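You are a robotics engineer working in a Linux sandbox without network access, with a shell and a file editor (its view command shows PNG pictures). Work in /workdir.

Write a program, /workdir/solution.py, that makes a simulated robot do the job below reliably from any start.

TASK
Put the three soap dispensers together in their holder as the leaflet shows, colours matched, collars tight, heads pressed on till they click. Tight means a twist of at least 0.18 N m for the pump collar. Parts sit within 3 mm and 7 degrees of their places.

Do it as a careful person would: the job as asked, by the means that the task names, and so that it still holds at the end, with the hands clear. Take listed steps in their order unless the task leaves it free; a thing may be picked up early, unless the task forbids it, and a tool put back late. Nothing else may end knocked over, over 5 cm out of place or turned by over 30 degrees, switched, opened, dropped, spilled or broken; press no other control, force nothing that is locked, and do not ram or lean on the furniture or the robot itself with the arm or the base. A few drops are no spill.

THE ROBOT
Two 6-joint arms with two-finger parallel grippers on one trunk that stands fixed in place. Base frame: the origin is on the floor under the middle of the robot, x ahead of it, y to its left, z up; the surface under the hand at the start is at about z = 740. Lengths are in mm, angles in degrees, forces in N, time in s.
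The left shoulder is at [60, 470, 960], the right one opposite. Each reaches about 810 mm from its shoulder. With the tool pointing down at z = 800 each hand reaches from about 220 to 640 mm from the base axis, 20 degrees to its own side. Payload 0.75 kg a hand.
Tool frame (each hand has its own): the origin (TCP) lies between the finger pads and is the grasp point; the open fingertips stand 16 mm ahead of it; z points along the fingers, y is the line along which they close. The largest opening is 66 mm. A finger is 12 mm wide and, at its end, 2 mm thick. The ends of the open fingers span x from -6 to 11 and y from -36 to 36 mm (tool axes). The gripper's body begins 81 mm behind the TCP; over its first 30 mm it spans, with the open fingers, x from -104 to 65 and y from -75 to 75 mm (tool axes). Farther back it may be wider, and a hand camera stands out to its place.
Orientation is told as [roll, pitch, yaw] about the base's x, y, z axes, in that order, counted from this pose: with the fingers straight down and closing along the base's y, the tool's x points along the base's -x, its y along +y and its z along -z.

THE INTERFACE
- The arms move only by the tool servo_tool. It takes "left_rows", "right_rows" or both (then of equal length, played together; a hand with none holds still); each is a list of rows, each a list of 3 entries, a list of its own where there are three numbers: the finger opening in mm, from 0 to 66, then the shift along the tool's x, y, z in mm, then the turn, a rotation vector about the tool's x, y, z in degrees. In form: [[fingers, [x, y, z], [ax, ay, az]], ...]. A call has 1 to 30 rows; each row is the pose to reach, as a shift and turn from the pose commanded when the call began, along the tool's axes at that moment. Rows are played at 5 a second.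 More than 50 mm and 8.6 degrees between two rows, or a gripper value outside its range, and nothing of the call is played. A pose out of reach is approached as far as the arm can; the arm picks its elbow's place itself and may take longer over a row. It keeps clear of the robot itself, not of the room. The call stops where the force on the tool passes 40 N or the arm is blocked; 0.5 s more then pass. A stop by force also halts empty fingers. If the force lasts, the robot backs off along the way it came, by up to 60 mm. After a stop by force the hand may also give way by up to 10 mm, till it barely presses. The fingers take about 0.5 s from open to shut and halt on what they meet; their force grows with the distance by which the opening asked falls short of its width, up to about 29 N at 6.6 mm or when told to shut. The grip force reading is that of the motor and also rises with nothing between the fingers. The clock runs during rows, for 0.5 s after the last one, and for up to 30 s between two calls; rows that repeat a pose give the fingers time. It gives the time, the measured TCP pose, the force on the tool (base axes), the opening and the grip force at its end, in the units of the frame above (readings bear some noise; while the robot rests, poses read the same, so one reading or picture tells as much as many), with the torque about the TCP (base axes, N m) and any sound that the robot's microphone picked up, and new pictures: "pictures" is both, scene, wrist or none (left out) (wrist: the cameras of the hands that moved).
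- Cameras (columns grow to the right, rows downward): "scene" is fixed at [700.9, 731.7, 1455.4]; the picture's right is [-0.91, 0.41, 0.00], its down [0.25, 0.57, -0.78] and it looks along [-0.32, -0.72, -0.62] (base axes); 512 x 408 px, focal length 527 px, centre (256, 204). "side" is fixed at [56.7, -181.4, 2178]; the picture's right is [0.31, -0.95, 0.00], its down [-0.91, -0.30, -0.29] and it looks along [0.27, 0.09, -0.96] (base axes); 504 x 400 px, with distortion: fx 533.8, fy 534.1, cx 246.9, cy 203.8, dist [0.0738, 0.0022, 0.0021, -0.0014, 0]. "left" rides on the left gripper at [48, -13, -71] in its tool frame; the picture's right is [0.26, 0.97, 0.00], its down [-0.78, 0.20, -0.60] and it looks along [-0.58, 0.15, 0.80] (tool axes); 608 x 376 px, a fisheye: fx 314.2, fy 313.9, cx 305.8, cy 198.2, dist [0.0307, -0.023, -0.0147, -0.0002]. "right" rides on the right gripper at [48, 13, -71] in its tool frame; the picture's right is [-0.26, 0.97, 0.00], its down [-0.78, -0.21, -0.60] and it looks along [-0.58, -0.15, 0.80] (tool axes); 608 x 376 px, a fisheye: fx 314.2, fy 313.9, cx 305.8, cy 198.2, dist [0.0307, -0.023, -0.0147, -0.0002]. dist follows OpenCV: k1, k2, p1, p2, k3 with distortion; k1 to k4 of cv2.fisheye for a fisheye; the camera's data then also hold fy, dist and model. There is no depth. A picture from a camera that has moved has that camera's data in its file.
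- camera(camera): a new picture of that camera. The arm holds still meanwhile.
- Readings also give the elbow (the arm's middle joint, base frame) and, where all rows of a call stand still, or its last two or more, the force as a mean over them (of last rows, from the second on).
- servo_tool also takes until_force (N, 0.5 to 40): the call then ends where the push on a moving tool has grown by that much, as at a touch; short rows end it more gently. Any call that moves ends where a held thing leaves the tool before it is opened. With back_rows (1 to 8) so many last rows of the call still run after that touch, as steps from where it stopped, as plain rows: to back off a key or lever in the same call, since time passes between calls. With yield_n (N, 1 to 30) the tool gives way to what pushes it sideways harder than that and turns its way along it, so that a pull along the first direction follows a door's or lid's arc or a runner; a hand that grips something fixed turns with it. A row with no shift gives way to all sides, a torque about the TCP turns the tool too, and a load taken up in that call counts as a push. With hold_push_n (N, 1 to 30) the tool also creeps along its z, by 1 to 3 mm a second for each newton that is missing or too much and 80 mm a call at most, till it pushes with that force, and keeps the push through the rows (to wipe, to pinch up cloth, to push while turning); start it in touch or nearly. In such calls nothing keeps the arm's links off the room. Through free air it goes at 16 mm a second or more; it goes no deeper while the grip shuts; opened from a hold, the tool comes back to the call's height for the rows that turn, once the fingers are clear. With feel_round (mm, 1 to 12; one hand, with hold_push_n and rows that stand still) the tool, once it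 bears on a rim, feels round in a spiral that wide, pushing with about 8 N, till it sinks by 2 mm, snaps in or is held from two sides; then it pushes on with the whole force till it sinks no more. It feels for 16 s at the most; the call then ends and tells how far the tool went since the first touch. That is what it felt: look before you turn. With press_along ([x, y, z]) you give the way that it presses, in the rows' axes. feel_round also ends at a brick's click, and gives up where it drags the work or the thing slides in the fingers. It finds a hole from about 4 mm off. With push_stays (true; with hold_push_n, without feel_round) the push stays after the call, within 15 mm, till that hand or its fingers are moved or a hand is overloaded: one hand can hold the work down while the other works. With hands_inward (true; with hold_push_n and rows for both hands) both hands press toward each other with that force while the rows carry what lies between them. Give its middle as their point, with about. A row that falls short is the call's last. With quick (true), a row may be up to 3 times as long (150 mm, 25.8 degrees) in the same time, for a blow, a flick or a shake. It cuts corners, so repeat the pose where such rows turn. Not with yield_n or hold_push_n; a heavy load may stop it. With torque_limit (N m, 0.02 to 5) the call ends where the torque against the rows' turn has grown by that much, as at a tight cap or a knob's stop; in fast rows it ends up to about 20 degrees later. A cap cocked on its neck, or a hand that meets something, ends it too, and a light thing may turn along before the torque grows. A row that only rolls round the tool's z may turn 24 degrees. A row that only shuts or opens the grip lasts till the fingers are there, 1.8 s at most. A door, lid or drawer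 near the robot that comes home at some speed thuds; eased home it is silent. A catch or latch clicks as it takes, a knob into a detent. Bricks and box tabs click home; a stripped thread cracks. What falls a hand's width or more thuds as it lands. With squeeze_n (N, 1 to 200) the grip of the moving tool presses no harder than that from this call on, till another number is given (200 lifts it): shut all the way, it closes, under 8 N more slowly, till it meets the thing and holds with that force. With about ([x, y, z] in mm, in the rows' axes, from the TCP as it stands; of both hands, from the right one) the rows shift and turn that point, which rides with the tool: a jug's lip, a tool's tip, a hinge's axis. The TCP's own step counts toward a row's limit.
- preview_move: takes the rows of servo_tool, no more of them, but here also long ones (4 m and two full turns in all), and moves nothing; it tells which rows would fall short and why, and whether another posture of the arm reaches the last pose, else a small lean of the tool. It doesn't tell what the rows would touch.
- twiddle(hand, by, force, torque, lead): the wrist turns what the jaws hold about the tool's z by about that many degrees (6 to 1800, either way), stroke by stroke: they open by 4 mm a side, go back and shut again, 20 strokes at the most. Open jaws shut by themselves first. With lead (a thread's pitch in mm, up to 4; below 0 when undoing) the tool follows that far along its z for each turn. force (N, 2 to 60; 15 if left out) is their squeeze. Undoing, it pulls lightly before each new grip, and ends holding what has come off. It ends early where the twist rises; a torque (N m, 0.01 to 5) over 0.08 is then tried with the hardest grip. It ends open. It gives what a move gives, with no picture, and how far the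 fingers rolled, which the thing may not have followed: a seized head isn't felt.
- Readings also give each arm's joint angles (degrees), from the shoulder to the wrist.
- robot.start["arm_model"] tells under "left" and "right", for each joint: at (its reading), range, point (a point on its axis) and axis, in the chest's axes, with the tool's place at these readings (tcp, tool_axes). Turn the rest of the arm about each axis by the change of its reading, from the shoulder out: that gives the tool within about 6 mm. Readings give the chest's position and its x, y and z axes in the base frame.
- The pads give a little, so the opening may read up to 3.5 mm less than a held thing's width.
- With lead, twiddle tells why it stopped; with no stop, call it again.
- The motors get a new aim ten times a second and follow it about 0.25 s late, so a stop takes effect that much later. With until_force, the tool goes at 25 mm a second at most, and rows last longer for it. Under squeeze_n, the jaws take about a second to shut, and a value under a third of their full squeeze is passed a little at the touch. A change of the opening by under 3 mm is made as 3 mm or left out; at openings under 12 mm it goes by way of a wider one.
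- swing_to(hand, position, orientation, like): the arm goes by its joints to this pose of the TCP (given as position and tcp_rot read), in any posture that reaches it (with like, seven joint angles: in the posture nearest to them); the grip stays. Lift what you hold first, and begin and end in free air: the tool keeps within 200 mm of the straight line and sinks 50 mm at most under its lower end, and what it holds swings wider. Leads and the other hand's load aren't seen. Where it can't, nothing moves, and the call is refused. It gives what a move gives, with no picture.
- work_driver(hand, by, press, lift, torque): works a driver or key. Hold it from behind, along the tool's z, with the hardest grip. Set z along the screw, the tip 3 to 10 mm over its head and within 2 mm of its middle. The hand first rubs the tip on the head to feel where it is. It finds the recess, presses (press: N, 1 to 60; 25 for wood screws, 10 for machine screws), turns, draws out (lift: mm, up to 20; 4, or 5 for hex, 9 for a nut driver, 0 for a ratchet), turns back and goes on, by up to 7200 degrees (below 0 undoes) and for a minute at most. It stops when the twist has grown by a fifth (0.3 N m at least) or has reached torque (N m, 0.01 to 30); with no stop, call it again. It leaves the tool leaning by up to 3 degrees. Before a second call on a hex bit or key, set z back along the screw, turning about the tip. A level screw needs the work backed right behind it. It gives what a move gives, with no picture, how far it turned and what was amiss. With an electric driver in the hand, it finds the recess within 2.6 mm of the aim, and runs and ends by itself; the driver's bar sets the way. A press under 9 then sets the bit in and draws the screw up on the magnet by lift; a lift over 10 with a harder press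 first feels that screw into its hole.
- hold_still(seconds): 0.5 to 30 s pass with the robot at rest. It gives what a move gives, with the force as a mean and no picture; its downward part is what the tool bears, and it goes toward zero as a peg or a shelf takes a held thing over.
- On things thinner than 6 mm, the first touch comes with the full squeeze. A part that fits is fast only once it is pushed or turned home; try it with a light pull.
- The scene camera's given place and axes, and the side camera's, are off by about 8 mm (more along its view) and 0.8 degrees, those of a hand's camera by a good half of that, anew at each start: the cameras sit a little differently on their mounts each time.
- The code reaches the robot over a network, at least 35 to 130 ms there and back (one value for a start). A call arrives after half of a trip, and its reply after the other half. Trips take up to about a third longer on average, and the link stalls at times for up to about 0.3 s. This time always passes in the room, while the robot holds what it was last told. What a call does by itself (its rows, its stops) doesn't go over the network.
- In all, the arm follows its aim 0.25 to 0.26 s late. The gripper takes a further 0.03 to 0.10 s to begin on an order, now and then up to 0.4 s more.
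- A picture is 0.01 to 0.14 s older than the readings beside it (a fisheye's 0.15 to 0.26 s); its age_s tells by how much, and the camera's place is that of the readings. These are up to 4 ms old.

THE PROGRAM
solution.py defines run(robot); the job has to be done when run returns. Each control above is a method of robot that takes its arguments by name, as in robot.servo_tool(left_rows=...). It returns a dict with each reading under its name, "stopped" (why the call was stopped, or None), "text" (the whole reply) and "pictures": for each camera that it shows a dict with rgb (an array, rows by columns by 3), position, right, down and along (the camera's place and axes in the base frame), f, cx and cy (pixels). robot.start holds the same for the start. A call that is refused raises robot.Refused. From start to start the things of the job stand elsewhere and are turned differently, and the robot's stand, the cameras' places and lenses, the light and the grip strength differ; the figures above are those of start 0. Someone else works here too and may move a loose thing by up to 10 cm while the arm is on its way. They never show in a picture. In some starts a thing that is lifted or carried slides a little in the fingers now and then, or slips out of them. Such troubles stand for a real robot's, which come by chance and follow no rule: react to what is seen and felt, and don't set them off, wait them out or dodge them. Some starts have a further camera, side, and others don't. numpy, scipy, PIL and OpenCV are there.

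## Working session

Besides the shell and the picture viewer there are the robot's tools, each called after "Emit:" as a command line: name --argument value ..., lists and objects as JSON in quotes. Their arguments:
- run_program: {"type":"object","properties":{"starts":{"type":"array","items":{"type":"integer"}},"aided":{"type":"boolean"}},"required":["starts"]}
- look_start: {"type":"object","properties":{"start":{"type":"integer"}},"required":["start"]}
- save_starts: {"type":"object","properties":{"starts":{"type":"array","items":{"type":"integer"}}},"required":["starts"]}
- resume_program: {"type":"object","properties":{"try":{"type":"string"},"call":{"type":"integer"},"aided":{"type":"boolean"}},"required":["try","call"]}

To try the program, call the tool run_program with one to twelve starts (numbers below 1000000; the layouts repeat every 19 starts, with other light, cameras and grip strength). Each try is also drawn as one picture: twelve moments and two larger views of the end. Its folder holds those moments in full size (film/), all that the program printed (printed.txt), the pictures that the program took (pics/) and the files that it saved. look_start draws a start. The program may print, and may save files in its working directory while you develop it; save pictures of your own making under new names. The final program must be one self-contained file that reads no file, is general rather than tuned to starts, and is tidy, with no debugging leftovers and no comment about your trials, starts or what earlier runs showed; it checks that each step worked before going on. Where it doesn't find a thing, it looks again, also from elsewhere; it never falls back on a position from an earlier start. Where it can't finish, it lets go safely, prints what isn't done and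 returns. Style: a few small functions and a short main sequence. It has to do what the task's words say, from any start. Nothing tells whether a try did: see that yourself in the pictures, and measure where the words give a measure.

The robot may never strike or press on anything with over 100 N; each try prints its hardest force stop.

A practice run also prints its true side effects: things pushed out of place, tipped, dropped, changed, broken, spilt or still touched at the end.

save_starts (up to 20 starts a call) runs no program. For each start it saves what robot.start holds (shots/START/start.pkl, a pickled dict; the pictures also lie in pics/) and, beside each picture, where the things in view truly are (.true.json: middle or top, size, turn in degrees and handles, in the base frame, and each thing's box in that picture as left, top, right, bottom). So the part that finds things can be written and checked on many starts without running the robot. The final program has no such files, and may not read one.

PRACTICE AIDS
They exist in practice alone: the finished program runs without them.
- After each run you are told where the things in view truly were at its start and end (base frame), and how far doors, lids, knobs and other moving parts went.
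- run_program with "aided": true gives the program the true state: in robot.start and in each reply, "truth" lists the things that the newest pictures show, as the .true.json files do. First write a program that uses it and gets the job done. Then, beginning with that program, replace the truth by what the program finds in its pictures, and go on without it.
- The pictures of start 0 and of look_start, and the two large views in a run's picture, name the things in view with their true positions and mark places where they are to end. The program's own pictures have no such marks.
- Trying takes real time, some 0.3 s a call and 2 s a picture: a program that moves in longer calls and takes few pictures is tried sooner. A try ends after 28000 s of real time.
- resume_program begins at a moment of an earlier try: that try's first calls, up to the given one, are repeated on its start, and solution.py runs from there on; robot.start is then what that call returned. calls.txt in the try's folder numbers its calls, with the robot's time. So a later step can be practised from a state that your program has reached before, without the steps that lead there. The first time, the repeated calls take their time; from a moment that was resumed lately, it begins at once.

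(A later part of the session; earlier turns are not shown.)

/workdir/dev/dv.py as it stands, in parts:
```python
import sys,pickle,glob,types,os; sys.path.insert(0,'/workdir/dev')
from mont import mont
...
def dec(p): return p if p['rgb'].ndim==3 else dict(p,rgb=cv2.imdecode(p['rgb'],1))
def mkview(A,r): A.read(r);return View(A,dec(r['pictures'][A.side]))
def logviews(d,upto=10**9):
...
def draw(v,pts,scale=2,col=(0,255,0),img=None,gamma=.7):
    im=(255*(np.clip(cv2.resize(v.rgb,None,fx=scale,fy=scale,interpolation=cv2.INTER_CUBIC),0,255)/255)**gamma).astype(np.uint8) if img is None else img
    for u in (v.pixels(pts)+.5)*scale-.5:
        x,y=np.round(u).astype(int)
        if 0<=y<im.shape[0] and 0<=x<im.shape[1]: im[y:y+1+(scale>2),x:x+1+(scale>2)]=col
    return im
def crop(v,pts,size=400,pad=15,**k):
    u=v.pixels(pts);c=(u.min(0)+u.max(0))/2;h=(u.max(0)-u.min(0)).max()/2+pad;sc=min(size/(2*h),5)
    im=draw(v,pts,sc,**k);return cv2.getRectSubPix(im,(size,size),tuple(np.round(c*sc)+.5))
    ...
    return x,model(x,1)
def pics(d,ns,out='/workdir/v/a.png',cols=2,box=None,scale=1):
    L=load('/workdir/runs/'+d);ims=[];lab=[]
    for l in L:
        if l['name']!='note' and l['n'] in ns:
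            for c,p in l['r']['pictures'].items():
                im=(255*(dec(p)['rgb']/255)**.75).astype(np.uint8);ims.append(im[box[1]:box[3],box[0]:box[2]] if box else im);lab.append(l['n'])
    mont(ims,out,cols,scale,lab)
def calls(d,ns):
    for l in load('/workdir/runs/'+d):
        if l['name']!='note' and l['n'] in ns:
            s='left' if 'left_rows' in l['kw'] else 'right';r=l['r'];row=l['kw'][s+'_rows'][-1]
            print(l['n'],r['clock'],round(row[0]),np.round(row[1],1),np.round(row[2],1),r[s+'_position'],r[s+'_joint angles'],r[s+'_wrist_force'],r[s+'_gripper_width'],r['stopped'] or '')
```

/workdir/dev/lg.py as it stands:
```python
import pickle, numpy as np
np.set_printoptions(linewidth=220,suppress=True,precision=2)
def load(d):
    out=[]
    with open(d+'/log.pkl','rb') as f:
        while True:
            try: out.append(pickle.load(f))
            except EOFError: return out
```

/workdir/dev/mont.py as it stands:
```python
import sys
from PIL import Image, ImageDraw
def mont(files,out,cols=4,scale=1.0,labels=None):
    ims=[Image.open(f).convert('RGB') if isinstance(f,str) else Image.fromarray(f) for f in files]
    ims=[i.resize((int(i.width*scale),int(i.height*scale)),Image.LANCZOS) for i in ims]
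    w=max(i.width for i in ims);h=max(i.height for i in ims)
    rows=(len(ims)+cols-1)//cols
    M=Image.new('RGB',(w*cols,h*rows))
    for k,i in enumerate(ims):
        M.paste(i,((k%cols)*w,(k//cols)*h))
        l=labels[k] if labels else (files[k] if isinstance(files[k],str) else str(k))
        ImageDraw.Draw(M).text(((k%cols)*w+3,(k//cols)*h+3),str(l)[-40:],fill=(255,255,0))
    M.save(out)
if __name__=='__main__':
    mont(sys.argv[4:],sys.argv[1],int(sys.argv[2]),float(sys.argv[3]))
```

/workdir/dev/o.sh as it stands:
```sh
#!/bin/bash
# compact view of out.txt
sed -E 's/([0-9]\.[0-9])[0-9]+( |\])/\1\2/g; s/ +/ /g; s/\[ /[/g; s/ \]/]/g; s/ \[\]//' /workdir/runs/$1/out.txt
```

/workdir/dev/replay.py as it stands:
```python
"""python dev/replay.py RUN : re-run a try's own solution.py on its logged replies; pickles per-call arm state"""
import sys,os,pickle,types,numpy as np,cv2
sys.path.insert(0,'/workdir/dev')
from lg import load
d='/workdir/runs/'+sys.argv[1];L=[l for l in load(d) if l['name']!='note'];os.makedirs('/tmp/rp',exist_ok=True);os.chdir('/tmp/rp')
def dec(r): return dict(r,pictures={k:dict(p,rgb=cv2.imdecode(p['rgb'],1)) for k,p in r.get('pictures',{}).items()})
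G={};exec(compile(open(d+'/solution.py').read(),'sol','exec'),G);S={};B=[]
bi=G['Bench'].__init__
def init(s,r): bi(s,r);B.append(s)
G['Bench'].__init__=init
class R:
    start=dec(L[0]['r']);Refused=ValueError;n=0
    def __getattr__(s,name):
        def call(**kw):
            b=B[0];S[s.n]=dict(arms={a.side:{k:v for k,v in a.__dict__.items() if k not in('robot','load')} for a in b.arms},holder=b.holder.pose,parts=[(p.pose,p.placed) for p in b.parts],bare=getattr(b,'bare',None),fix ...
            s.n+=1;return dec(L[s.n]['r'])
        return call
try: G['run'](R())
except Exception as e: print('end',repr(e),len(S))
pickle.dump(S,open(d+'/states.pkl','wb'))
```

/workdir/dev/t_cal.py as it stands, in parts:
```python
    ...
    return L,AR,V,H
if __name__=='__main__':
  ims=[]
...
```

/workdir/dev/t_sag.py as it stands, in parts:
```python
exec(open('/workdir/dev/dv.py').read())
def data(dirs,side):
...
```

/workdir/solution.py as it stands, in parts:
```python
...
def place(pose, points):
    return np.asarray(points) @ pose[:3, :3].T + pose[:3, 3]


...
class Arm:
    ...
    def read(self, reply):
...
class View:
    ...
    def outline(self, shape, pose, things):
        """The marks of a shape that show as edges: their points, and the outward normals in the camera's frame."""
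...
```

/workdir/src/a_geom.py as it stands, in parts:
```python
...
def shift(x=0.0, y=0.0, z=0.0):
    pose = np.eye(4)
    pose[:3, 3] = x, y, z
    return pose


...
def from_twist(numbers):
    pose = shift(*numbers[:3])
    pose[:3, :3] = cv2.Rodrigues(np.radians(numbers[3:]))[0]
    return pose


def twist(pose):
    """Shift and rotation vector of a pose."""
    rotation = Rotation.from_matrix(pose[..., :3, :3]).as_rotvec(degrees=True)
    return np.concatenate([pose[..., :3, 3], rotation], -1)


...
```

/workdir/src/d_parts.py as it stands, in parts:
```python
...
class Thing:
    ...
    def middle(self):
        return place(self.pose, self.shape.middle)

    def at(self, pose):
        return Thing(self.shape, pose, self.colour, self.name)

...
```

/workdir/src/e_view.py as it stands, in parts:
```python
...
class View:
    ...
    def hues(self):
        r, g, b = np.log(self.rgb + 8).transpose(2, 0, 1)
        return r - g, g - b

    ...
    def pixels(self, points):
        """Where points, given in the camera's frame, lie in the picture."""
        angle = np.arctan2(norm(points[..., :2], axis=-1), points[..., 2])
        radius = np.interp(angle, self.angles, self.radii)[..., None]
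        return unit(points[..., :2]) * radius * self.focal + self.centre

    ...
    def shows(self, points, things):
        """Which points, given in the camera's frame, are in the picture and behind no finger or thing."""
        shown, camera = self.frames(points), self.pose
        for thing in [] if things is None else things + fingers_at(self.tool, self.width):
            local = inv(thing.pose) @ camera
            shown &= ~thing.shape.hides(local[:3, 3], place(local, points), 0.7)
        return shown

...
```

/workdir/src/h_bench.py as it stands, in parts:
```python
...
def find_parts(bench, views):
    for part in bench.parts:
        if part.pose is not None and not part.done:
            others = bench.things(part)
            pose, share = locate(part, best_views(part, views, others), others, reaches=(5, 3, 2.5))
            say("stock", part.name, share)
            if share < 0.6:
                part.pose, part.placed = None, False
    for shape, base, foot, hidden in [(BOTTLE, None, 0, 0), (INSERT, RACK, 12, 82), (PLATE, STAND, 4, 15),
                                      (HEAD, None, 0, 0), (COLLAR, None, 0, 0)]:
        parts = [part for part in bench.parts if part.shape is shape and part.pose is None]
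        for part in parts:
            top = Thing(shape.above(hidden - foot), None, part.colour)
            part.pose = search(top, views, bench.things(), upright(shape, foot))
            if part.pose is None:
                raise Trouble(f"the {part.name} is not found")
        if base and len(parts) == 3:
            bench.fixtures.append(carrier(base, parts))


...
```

```bash
cd /workdir && cat > dev/rp.py <<'E'
"""python dev/rp.py RUN[:n,n..] ... : replay tries on their logs; caches every close fit (runs/RUN/fits.pkl) and draws those at calls n into v/a.png"""
exec(open('/workdir/dev/dv.py').read())
def replay(run,hook=None,src=None,upto=10**9):
    d='/workdir/runs/'+run;L=[l for l in load(d) if l['name']!='note' and l['n']<=upto];os.makedirs('/tmp/rp',exist_ok=True);os.chdir('/tmp/rp');open('out.txt','w')
    def dc(r): return dict(r,pictures={k:dec(p) for k,p in r.get('pictures',{}).items()})
    G={};exec(compile(open(src or d+'/solution.py').read(),'sol','exec'),G)
    class R:
        start=dc(L[0]['r']);Refused=KeyError;n=0
        def __getattr__(s,name):
            def call(**kw): s.n+=1;G['KW']=kw;return dc(L[s.n]['r'])
            return call
    bi=G['Bench'].__init__
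    def init(s,r): bi(s,r);G['B']=s
    G['Bench'].__init__=init
    if hook: hook(G)
    try: G['run'](R())
    except IndexError: pass
    os.chdir('/workdir');return G
def drawer(ns,ims,lab):
    def hook(G):
        f=G['fit']
        def fit(thing,views,others,*a,**k):
            pose,share=f(thing,views,others,*a,**k);n=G['REC'].n
            if n in ns and len(ims)<12:
                for v in views:
                    im=None
                    for P,c in ((thing.pose,(255,0,255)),(pose,(0,255,0))):
                        im=draw(v,place(inv(v.pose)@P,v.outline(thing.shape,P,others)[0]),1,c,im)
                    ims.append(im);lab.append(f'{n} {thing.name} {share:.2f}')
            return pose,share
        G['fit']=fit
    return hook
if __name__=='__main__' and len(sys.argv)>1 and 'rp.py' in sys.argv[0]:
    ims,lab=[],[]
    for a in sys.argv[1:]:
        run,ns=a.split(':');ns=list(map(int,ns.split(',')));replay(run,drawer(ns,ims,lab),upto=max(ns))
    mont(ims,'/workdir/v/a.png',2 if len(ims)<7 else 3,1 if len(ims)<7 else .8,lab)
E
rm dev/replay.py
dev/o.sh 017_start0 | grep -v ' g ' | awk -F'[][ ]' '$2>=167 && $2<=260' | grep -v stock; dev/o.sh 017_start16 | awk -F'[][ ]' '$2>=88 && $2<=96';  python dev/rp.py 017_start0:244
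```

```text
[167 357] holder [315.1 -38.5 740. -0. -0. -106.5] 9 [-0.7 -0.3 0.3 0.5 1.4 -2.2] [0.3 -0.1 -0.1 -2.3 -0.3 -1.1]
[167 357] slide [315.1 -38.5 740. -0. -0. -106.5] [315.1 -38.5 740. -0. -0. -106.5] 4
[167 357] INSTALL bottle (orange)
[169 366] recheck bottle (orange) [-0. 1.1 -0.4 0.1 0.1 0.6] 1.0
[174 373] glided 0 -0.2 0.7 0.39
[175 374] grasp left 0.2 [-0.2 0.8 0.7 -0.2 0.4 -0.1] 49.1
[180 384] grip [-0.5 1.4 -1.1 -0.1 -0.5 -0.3] 0.94
[180 384] recheck holder [0.1 0.3 0. 0.1 0.2 0.2] 0.89
[185 391] glided 1 -0.2 1.9 0
[185 391] rim [0.1 1.9 25.3]
[194 400] down [1.1 0.8 -0.3] [-0.9 1.9 2.5]
[198 405] TRUE orange bottle [-80.8 13.2 55.] [750.0, 840.0] 0.0 0
[198 405] recheck bottle (orange) [-0. 0. -1. -0. 0. -1.] 0.83
[198 405] INSTALL bottle (green)
[200 411] recheck bottle (green) [1.3 0.5 0.3 0. 0. 0.4] 1.0
[206 418] glided 1 0.5 0.9 1.9
[207 420] grasp left 10.1 [-0.6 -0.3 -0.5 0. -0.1 0.2] 49.1
[212 430] grip [-0.1 1.2 -0.2 0. 0.2 -0.2] 0.91
[212 430] recheck holder [0.6 1.4 -0.4 0. 0.1 -0.3] 0.49
[217 437] glided 1 -0.2 2.3 0
[217 437] rim [1. 2.1 25.3]
[224 444] down [1.2 -0.3 0.4] [-1.4 3.8 1.3]
[228 449] TRUE green bottle [-0. 14.6 55.] [750.0, 840.0] 0.0 0
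[228 449] recheck bottle (green) [0.5 0.4 -0.3 0. 0. -0.1] 0.85
[228 449] INSTALL bottle (blue)
[232 464] recheck bottle (blue) [1.2 -0.1 -0.6 -0. -0. 0.2] 1.0
[238 472] glided 1 -1.1 1.4 0
[239 474] grasp right 20.1 [-0.7 0.6 2.6 -0.3 -0.3 0.1] 49.1
[244 485] grip [-0. 0.1 -0.8 0.3 0.1 -0.4] 0.91
[244 485] recheck holder [-1. -1.2 0.1 0. -0. 0.] 0.31
[244 485] TROUBLE the holder is not where it should be
[246 491] grip [0. -0. 0. 0. 0.2 0.2] 0.96
[250 496] glided 1 0.6 1.2 1.26
[254 501] recheck bottle (blue) [1.7 -0.2 -0.1 0. 0. -0.4] 1.0
[88 203] g 4.3 [-1. 0.9 -0.5] 1.5 [-4.5 3.4 1.7]
[89 204] g 4.0 [-2.1 1.5 -0.9] 2.9 [2.4 -0.6 1.9]
[90 205] g -0.4 [1.1 -0.6 0.4] 0.2 [3.6 -1.1 1.]
[90 205] glided 1 -0.4 1.2 0.22
[91 206] grasp left 20.0 [1.5 -1.8 0.1 0. 0.1 0.] 49.0
[93 210] TROUBLE the left arm stopped: stopped in row 6 (left hand): the held thing left the tool; the commanded pose is now the measured one
```

View /workdir/v/a.png

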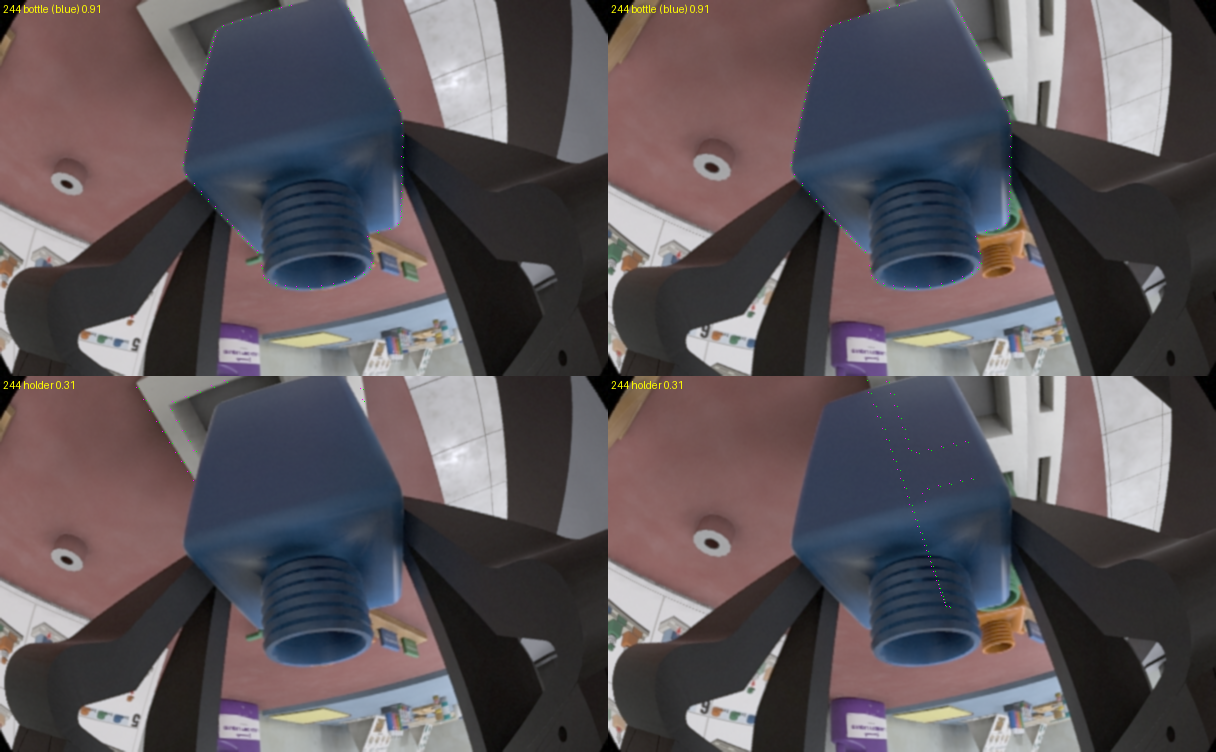

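```bash
cd /workdir && cat runs/017_*/out.txt | grep glided | awk '{v=$4; n[v]++; s[v]+=$6*$6; if($7>6) b++} END{for(k in n) print k,n[k],sqrt(s[k]/n[k]); print b}'; dev/o.sh 017_start0 | awk -F'[][ ]' '($2>=181 && $2<=185)||($2>=213 && $2<=217)' | grep ' g '; cat > /tmp/a.py <<'E'
exec(open('/workdir/dev/rp.py').read())
G=replay('017_start2');r=G['KW'];r=r.get('left_rows') or r['right_rows'];P=np.array([from_twist(np.r_[x[1],x[2]]) for x in r]);print(twist(inv(P[:-1])@P[1:])[16:23])
ims,lab=[],[]
def hook(G):
    s=G['search']
    def search(thing,views,others,rests):
        p=s(thing,views,others,rests)
        if thing.shape.rimmed: print(None if p is None else p[:3,3]);G['V']=views
        if p is None:
            for t in ([307,-366],[519,-114],[392,-332]):
                th=thing.at(shift(*t,740));near=G['best_views'](th,views,[o for o in others if not o.shape.rimmed]);q,sh=G['locate'](th,near,[]);print(t,sh,[round(G['locate'](th.at(q),[v],[],(.7,)*6,(3,2.5))[1],2) for v in near])
                for v in near[:4]: ims.append(crop(v,place(inv(v.pose)@q,v.outline(th.shape,q,[])[0]),200))
        return p
    G['search']=search
replay('017_start2',hook,upto=41);mont(ims,'v/a.png',6)
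E
python /tmp/a.py
```

```text
0 18 1.6135
1 24 1.5989
1
[181 387] g 15.2 [-1.1 0. 0.] 0.0 [-0.1 0.3 1.1]
[182 388] g 9.8 [-0.7 -0.3 0.] 0 [-0.2 -0.7 2.2]
[183 389] g 6.6 [-0.4 -1.1 0.] 0.0 [0.2 -1.2 1.8]
[184 390] g 3.2 [-0.3 -1.2 0.] 0 [0.2 0.7 1.6]
[185 391] g -0.2 [-0.1 -1.9 0.] 0 [-3.2 5. 0.8]
[185 391] g 25.2 [-0.1 -1.9 0.] 0.0 [-3.2 5. 0.8]
[213 433] g 13.0 [-1.3 -0.8 0.] 0.0 [-3.4 4.3 1.]
[214 434] g 10.7 [-2.3 0.1 0.] 2.0 [0.2 -1.5 1.5]
[215 435] g 6.1 [-1.3 -1.5 0.] 1.0 [1.1 -2. 2.2]
[216 436] g 3.2 [-1.2 -1.8 0.] 0.2 [-2.3 4.1 1.2]
[217 437] g -0.2 [-1. -2.1 0.] 0 [-5.2 9.1 -1.]
[217 437] g 25.2 [-1. -2.1 0.] 0.0 [-5.2 9.1 -1.]
[[-2.48 -3.1   0.38  0.19 -0.09  0.46]
 [ 1.33  0.42  4.88  0.11 -0.32 -0.56]
 [ 0.94 -1.45 24.14  0.03 -0.41 -0.12]
 [ 5.59 -1.71 49.84 -0.78  1.12  0.13]
 [ 2.18 -2.07 36.03  0.02  0.   -0.04]
 [ 1.54 -1.33 27.73  0.05  0.02 -0.06]
 [ 0.58 -0.46 11.1   0.02  0.01 -0.03]]
[ 519.12 -113.62  740.31]
None
[307, -366] 1.0 [np.float64(1.0), np.float64(1.0), np.float64(1.0), np.float64(0.85), np.float64(1.0)]
[519, -114] 1.0 [np.float64(1.0), np.float64(1.0), np.float64(1.0), np.float64(1.0), np.float64(1.0)]
[392, -332] 1.0 [np.float64(1.0), np.float64(1.0), np.float64(1.0), np.float64(1.0), np.float64(1.0)]
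```

View /workdir/v/a.png

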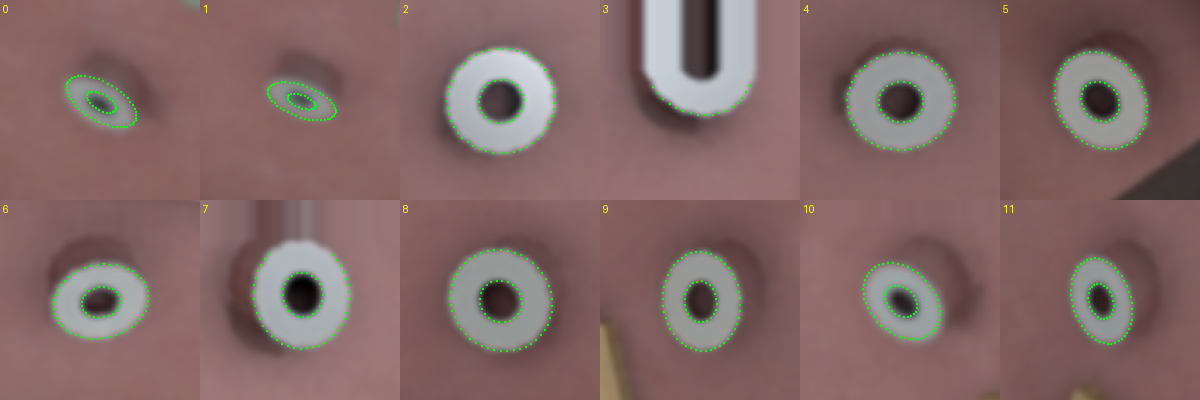

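```bash
cd /workdir && cat > /tmp/a.py <<'E'
exec(open('/workdir/dev/rp.py').read())
def hook(G):
    s=G['search']
    def search(thing,views,others,rests):
        p=s(thing,views,others,rests)
        if p is None:
            print([(o.name,o.middle[:2].round()) for o in others][4:])
            R=sorted((g for v in views for g in G['guesses'](thing,v,rests)),key=lambda g:g[0]);print(len(R),[(k,round(g[0],2),g[1][:2,3].round()) for k,g in enumerate(R) if norm(g[1][:2,3]-[350,-350])<70])
            for v in views:
                q=place(inv(v.pose),[[392+12,-332,757]])
                if v.shows(q,[])[0]: x,y=v.pixels(q)[0].round().astype(int);print(v.rgb[y,x].round(),np.array([h[y,x] for h in v.hues()]))
        return p
    G['search']=search
replay('017_start2',hook,upto=41)
calls('017_start16',range(91,97))
for l in load('runs/017_start16'):
    if l['n'] in range(80,137): 
        for t in l['r'].get('truth',[]):
            if t['name']=='orange bottle' and l['n'] in (84,85,86,97,98,99,100,101,120,122,124,126): print(l['n'],t['centre'],t['yaw'],t['tilt'])
E
python /tmp/a.py | sed 's/array//g;s/np.float64//g' | cut -c1-600
```

```text
[('pump insert (orange)', ([ 484., -357.])), ('pump insert (green)', ([ 509., -319.])), ('pump insert (blue)', ([ 300., -369.])), ('collar (orange)', ([ 519., -114.])), ('pump head (orange)', ([ 270., -168.])), ('pump head (green)', ([ 327., -238.])), ('pump head (blue)', ([304., -37.])), ('name plate (orange)', ([358., 178.])), ('name plate (green)', ([398., 303.])), ('name plate (blue)', ([378., 240.])), (None, ([ 431., -349.])), (None, ([378., 240.]))]
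37 [(2, (0.08), ([ 393., -332.])), (3, (0.08), ([ 392., -332.])), (5, (0.08), ([ 307., -365.])), (8, (0.09), ([ 393., -331.])), (9, (0.1), ([ 392., -331.])), (14, (0.14), ([ 394., -330.])), (15, (0.14), ([ 392., -329.])), (19, (0.19), ([ 310., -363.])), (21, (0.2), ([ 393., -335.])), (23, (0.22), ([ 307., -366.])), (26, (0.28), ([ 306., -362.])), (28, (0.32), ([ 312., -367.])), (32, (0.38), ([ 312., -357.])), (35, (0.41), ([ 316., -369.]))]
[122. 123. 120.] [-0.01  0.02]
[114. 120. 121.] [-0.05 -0.  ]
[118. 123. 121.] [-0.04  0.01]
[128. 132. 132.] [-0.03  0.  ]
[140. 146. 149.] [-0.04 -0.02]
[113. 107. 107.] [0.05 0.  ]
[115. 119. 118.] [-0.03  0.  ]
[122. 131. 134.] [-0.07 -0.02]
91 206.5 0 [0 0 0] [0 0 0] [577.1, 94.5, 809.3] [32.4, 58.4, 0.0, 45.3, 13.4, 59.3, -35.4] [-0.5, 0.6, 1.1] 49.0 
92 208.3 0 [-17.4   0.1 -32.9] [-0.7 -1.4  0.4] [576.5, 94.0, 825.2] [32.5, 57.3, 0.0, 44.1, 13.1, 61.6, -34.6] [6.8, -4.9, -2.2] 49.0 
93 210.4 0 [  41.6 -226.   -41.2] [13.3  1.7 30.2] [570.9, 90.8, 917.3] [32.9, 53.7, 0.0, 33.5, 12.1, 75.8, -32.1] [-11.0, 6.7, -2.0] 0.0 stopped in row 6 (left hand): the held thing left the tool; the commanded pose is now the measured one
94 211.2 0 [0. 0. 0.] [ 0. -0. -0.] [571.0, 90.9, 917.2] [32.9, 53.7, 0.0, 33.4, 12.2, 75.8, -32.1] [-11.4, 6.8, -1.6] 0.0 
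95 212.6 14 [0 0 0] [0 0 0] [572.2, 91.2, 917.4] [32.8, 53.8, 0.0, 33.4, 12.2, 75.6, -32.1] [-2.2, 0.1, 1.9] 14.0 
96 214.6 14 [ -0.6   1.9 -50.6] [-0.3 -0.5  0. ] [567.4, 108.4, 951.2] [31.6, 49.3, 0.0, 35.4, 12.3, 78.7, -32.1] [12.0, -7.5, 0.5] 14.0 
84 [578.0, 92.0, 785.0] 118.0 0
85 [578.0, 92.0, 785.0] 118.0 0
86 [578.0, 92.0, 785.0] 118.0 0
97 [578.0, 89.0, 785.0] 109.0 0
98 [578.0, 89.0, 785.0] 109.0 0
99 [578.0, 89.0, 785.0] 109.0 0
100 [578.0, 89.0, 785.0] 109.0 0
101 [578.0, 89.0, 785.0] 109.0 0
120 [578.0, 89.0, 785.0] 109.0 0
122 [578.0, 89.0, 785.0] 109.0 0
124 [578.0, 89.0, 785.0] 109.0 0
126 [578.0, 89.0, 785.0] 109.0 0
```

```bash
cd /workdir && ls && wc -l src/*.py
```

```text
__pycache__
dev
pics
runs
shots
solution.py
src
start0
v
   83 src/a_geom.py
  188 src/b_arm.py
   70 src/c_shape.py
   88 src/d_parts.py
  170 src/e_view.py
   53 src/f_calib.py
   47 src/g_find.py
  121 src/h_bench.py
  168 src/i_plan.py
  190 src/j_skill.py
   63 src/k_main.py
 1241 total
```

```bash
cd /workdir && cat src/a_geom.py src/b_arm.py
```

```text
"""Put three soap dispensers together in their holder.

The arms calibrate themselves against the holder, find every part by fitting its shape to the
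hand cameras' pictures, and follow the leaflet: bottles, inserts, collars, heads, name plates.
Lengths are in mm, angles in degrees, poses are 4 x 4 matrices in the base frame.
"""
import copy
import functools
import itertools

import cv2
import numpy as np
from numpy.linalg import inv, norm
from scipy import ndimage
from scipy.optimize import least_squares
from scipy.spatial import ConvexHull
from scipy.spatial.transform import Rotation

TABLE_Z = 740.0
TABLE_MIDDLE, TABLE_HALF = np.array([520, 0]), np.array([310, 700])
TABLE_COLOUR = np.array([100, 64, 63], np.float32)
UP = np.array([0.0, 0.0, 1.0])


class Trouble(Exception):
    """A step did not work."""


# ---------------------------------------------------------------- geometry

def shift(x=0.0, y=0.0, z=0.0):
    pose = np.eye(4)
    pose[:3, 3] = x, y, z
    return pose


def turn(axis, degrees):
    """The turn about 'x', 'y' or 'z', for one angle or an array of them."""
    angle = np.radians(degrees)
    i, j = {"x": (1, 2), "y": (2, 0), "z": (0, 1)}[axis]
    pose = np.tile(np.eye(4), np.shape(angle) + (1, 1))
    pose[..., i, i] = pose[..., j, j] = np.cos(angle)
    pose[..., j, i], pose[..., i, j] = np.sin(angle), -np.sin(angle)
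    return pose


def from_twist(numbers):
    pose = shift(*numbers[:3])
    pose[:3, :3] = cv2.Rodrigues(np.radians(numbers[3:]))[0]
    return pose


def twist(pose):
    """Shift and rotation vector of a pose."""
    rotation = Rotation.from_matrix(pose[..., :3, :3]).as_rotvec(degrees=True)
    return np.concatenate([pose[..., :3, 3], rotation], -1)


def place(pose, points):
    return np.asarray(points) @ pose[:3, :3].T + pose[:3, 3]


def unit(vectors):
    return vectors / (norm(vectors, axis=-1, keepdims=True) + 1e-12)


def wrap(degrees, period=360.0):
    return (degrees + period / 2) % period - period / 2


def heading(vector):
    return np.degrees(np.arctan2(vector[..., 1], vector[..., 0]))


def lean(pose):
    """Angle between a pose's z and the vertical line."""
    return np.degrees(np.arccos(np.minimum(abs(pose[..., 2, 2]), 1)))


def raised(pose, height):
    return shift(z=height) @ pose


# ---------------------------------------------------------------- arms

JOINT_AXES = "zyyzyz"
LINKS = np.array([[0, 0, 0], [59.55, 0, 300], [0, 0, 300], [0, 0, 0], [0, 0, 0], [0, 0, 199.8]])
JOINT_RANGE = np.array([[-120, -35, 29, -80, 18, -168], [120, 67, 155, 80, 121, 168]])
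STIFFNESS = np.array([43, 265, 227, 10.4, 37.1, 10.4]) * 1000 * np.pi / 180  # N mm per degree
FRICTION = np.array([0.35, 0.7, 0.4, 0.12, 0.05, 0.3])  # how far the joints trail their aims
DOWN = turn("y", 180)
OPEN = 66.0


def link_frames(shoulder, joints):
    frame, frames = shift(*shoulder), []
    for k, axis in enumerate(JOINT_AXES):
        frame = frame @ turn(axis, joints[..., k]) @ shift(*LINKS[k])
        frames.append(frame)
    return frames


def solve_joints(shoulder, pose):
    """Joint angles for one tool pose or many, elbow up; NaN where it is out of reach."""
    wrist = pose[..., :3, 3] - LINKS[5, 2] * pose[..., :3, 2] - shoulder
    span, upper, fore = norm(wrist, axis=-1), norm(LINKS[1]), LINKS[2, 2]
    crank = np.arctan2(LINKS[1, 0], LINKS[1, 2])
    with np.errstate(invalid="ignore"):
        elbow = np.arccos((span ** 2 - upper ** 2 - fore ** 2) / (2 * upper * fore)) + crank
        rise = np.arccos((span ** 2 + upper ** 2 - fore ** 2) / (2 * upper * span)) + crank
    lift = np.arccos(wrist[..., 2] / span) - rise
    forearm = turn("z", heading(wrist)) @ turn("y", np.degrees(lift + elbow))
    hand = np.swapaxes(forearm, -1, -2) @ pose
    bend = np.arccos(np.clip(hand[..., 2, 2], -1, 1))
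    roll = np.arctan2(hand[..., 2, 1], -hand[..., 2, 0])
    return np.stack([heading(wrist), np.degrees(lift), np.degrees(elbow),
                     heading(hand[..., :, 2]), np.degrees(bend), np.degrees(roll)], -1)


def sag(joints):
    """How far the joints give under the arm's own weight."""
    upper, fore = np.sin(np.radians([joints[..., 1:2] + 11, joints[..., 1:2] + joints[..., 2:3]]))
    return upper * [0, 1, 0, 0, 0, 0] + fore * [0, 0.5, 0.67, 0, 0, 0]


def in_range(joints, slack=0.0):
    return ((joints > JOINT_RANGE[0] - slack) & (joints < JOINT_RANGE[1] + slack)).all(-1)


class Arm:
    """One arm, moved in true poses: joint offsets, friction and softness are allowed for."""

    def __init__(self, robot, side):
        self.robot, self.side = robot, side
        start = robot.start
        self.shoulder = np.add(start["chest position"], start["arm_model"][side]["point"][1])
        self.offsets = np.zeros(6)
        self.opening, self.load, self.grip = OPEN, None, None
        self.gains = np.ones(3, np.float32)
        self.read(start)
        self.rest()
        self.eye = self.nominal_eye = inv(self.reading) @ camera_pose(start["pictures"][side])

    def forward(self, joints):
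        return link_frames(self.shoulder, joints)[-1]

    def solve(self, pose):
        return solve_joints(self.shoulder, pose)

    @property
    def joints(self):
        return self.motors + self.offsets

    @property
    def aim(self):
        return self.motor_aim + self.offsets

    @property
    def pose(self):
        return self.forward(self.joints)

    def carried(self, tool):
        return [self.load.at(tool @ inv(self.grip))] if self.load else []

    def read(self, reply):
        roll, pitch, yaw = reply[f"{self.side}_tcp_rot"]
        self.reading = (shift(*reply[f"{self.side}_position"])
                        @ turn("z", yaw) @ turn("y", pitch) @ turn("x", roll) @ DOWN)
        self.motors = self.solve(self.reading)
        self.width = reply[f"{self.side}_gripper_width"]
        self.force = np.array(reply[f"{self.side}_wrist_force"])
        self.torque = np.array(reply[f"{self.side}_torque"])
        self.heard = reply.get("heard", "")
        return reply

    def rest(self):
        """Take it that the arm aims at where it stands, as it does after a stop."""
        self.motor_aim, self.lead = self.motors, np.zeros(6)

    def levers(self, joints):
        """How far the tool shifts for a radian of each joint."""
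        frames = link_frames(self.shoulder, joints)
        pivots = [shift(*self.shoulder)] + frames[:-1]
        return np.array([np.cross(pivot[:3, "xyz".index(axis)], (frames[-1] - pivot)[:3, 3])
                         for pivot, axis in zip(pivots, JOINT_AXES)])

    def give(self, joints, force):
        """How far beyond these angles the motors must aim for the tool to push with a force."""
        return self.levers(joints) @ force / STIFFNESS

    def play(self, aims, **options):
        """Aim at these joint angles, row by row."""
        for first in range(0, len(aims), 30):
            motors = np.array([self.aim, *aims[first:first + 30]]) - self.offsets
            poses = self.forward(motors - sag(motors))
            rows = [[self.opening, row[:3], row[3:]] for row in twist(inv(poses[0]) @ poses[1:]).tolist()]
            reply = self.read(self.robot.servo_tool(**{f"{self.side}_rows": rows}, **options))
            self.motor_aim = motors[-1]
            if reply["stopped"] or "out of reach" in reply["text"]:
                self.rest()
                raise Trouble(f"the {self.side} arm stopped: {reply['stopped'] or 'out of reach'}")

    def line(self, start, goal, speed):
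        """Joint angles, one set a row, that take the tool straight to the goal and ease it in."""
        first, last = self.solve(start), self.solve(goal)
        if np.isnan(first + last).any():
            raise Trouble(f"out of the {self.side} arm's reach")
        for count in itertools.count(3):
            share = np.linspace(0, 1, count + 1)[:, None]
            share = share ** 2 * (3 - 2 * share)
            swung = first + share * (last - first)
            poses = self.forward(swung)
            poses[:, :3, 3] = start[:3, 3] + share * (goal - start)[:3, 3]
            path = self.solve(poses) if in_range(self.solve(poses), 8).all() else swung
            steps = twist(inv(self.forward(path[:-1])) @ self.forward(path[1:]))
            if norm(steps[:, :3], axis=1).max() < speed / 5 and norm(steps[:, 3:], axis=1).max() < 7:
                return path

    def move(self, *goals, speed=190.0):
        """Go through poses in free air, leading each joint by its friction, and learn from where it ends."""
        legs = [self.line(start, goal, speed)[1:] for start, goal in zip((self.pose,) + goals, goals)
                if not np.allclose(start, goal)]
        path, aims = np.concatenate([[self.joints]] + legs), [self.joints + self.lead]
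        for before, joints in zip(path, path[1:]):
            self.lead = np.clip(self.lead + 2 * (joints - before), -FRICTION, FRICTION)
            aims.append(joints + self.lead)
        self.play(aims + 2 * aims[-1:])
        self.motor_aim = self.motor_aim + 0.25 * np.clip(self.joints - path[-1], -1.5, 1.5)

    def glide(self, goal, way=-UP, steer=0.7):
        """Creep along a way to the goal, steering onto its line, unless something holds the tool up."""
        lag = 0.0
        variant = self.robot.n % 2
        for _ in range(40):
            error = (goal - self.pose)[:3, 3]
            ahead = error @ way
            aside = error - ahead * way
            say("    g", ahead, aside, lag, self.force)
            if ahead < 0.8 or lag > 6:
                if steer: say("   glided", variant, ahead, norm(aside), lag)
                return
            pace = np.clip(ahead / 3, 1.7, 5)
            aim = self.solve(shift(*pace * way + steer * aside * (1 - 0.2 * variant)) @ self.forward(self.aim))
            lever = self.levers(self.joints)[4]
            aim[4] += variant * 0.5 * steer * np.degrees(lever @ aside / (lever @ lever))
            self.play([(self.aim + aim) / 2, aim])
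            lag = max(0, lag + pace - ahead + (goal - self.pose)[:3, 3] @ way)

    def fingers(self, opening, **options):
        self.opening = float(min(opening, OPEN))
        rows = [[self.opening, [0, 0, 0], [0, 0, 0]]] * 3
        self.read(self.robot.servo_tool(**{f"{self.side}_rows": rows}, **options))

    def look(self):
        rows = {f"{self.side}_rows": [[self.opening, [0, 0, 0], [0, 0, 0]]]}
        return View(self, self.read(self.robot.servo_tool(**rows, pictures="wrist"))["pictures"][self.side])

    def lookout(self, bearing, reach, tilt, roll):
        """A pose high over the table; the bearing counts toward the other arm."""
        inward = 1 if self.side == "right" else -1
        return (shift(*self.shoulder[:2], TABLE_Z + 260) @ turn("z", inward * bearing) @ shift(reach)
                @ turn("y", -tilt) @ turn("x", inward * roll / 3) @ turn("z", inward * roll) @ DOWN)


def camera_pose(picture):
    pose = shift(*picture["position"])
    axes = np.column_stack([picture["right"], picture["down"], picture["along"]])
    pose[:3, :3] = Rotation.from_matrix(axes).as_matrix()
    return pose
```

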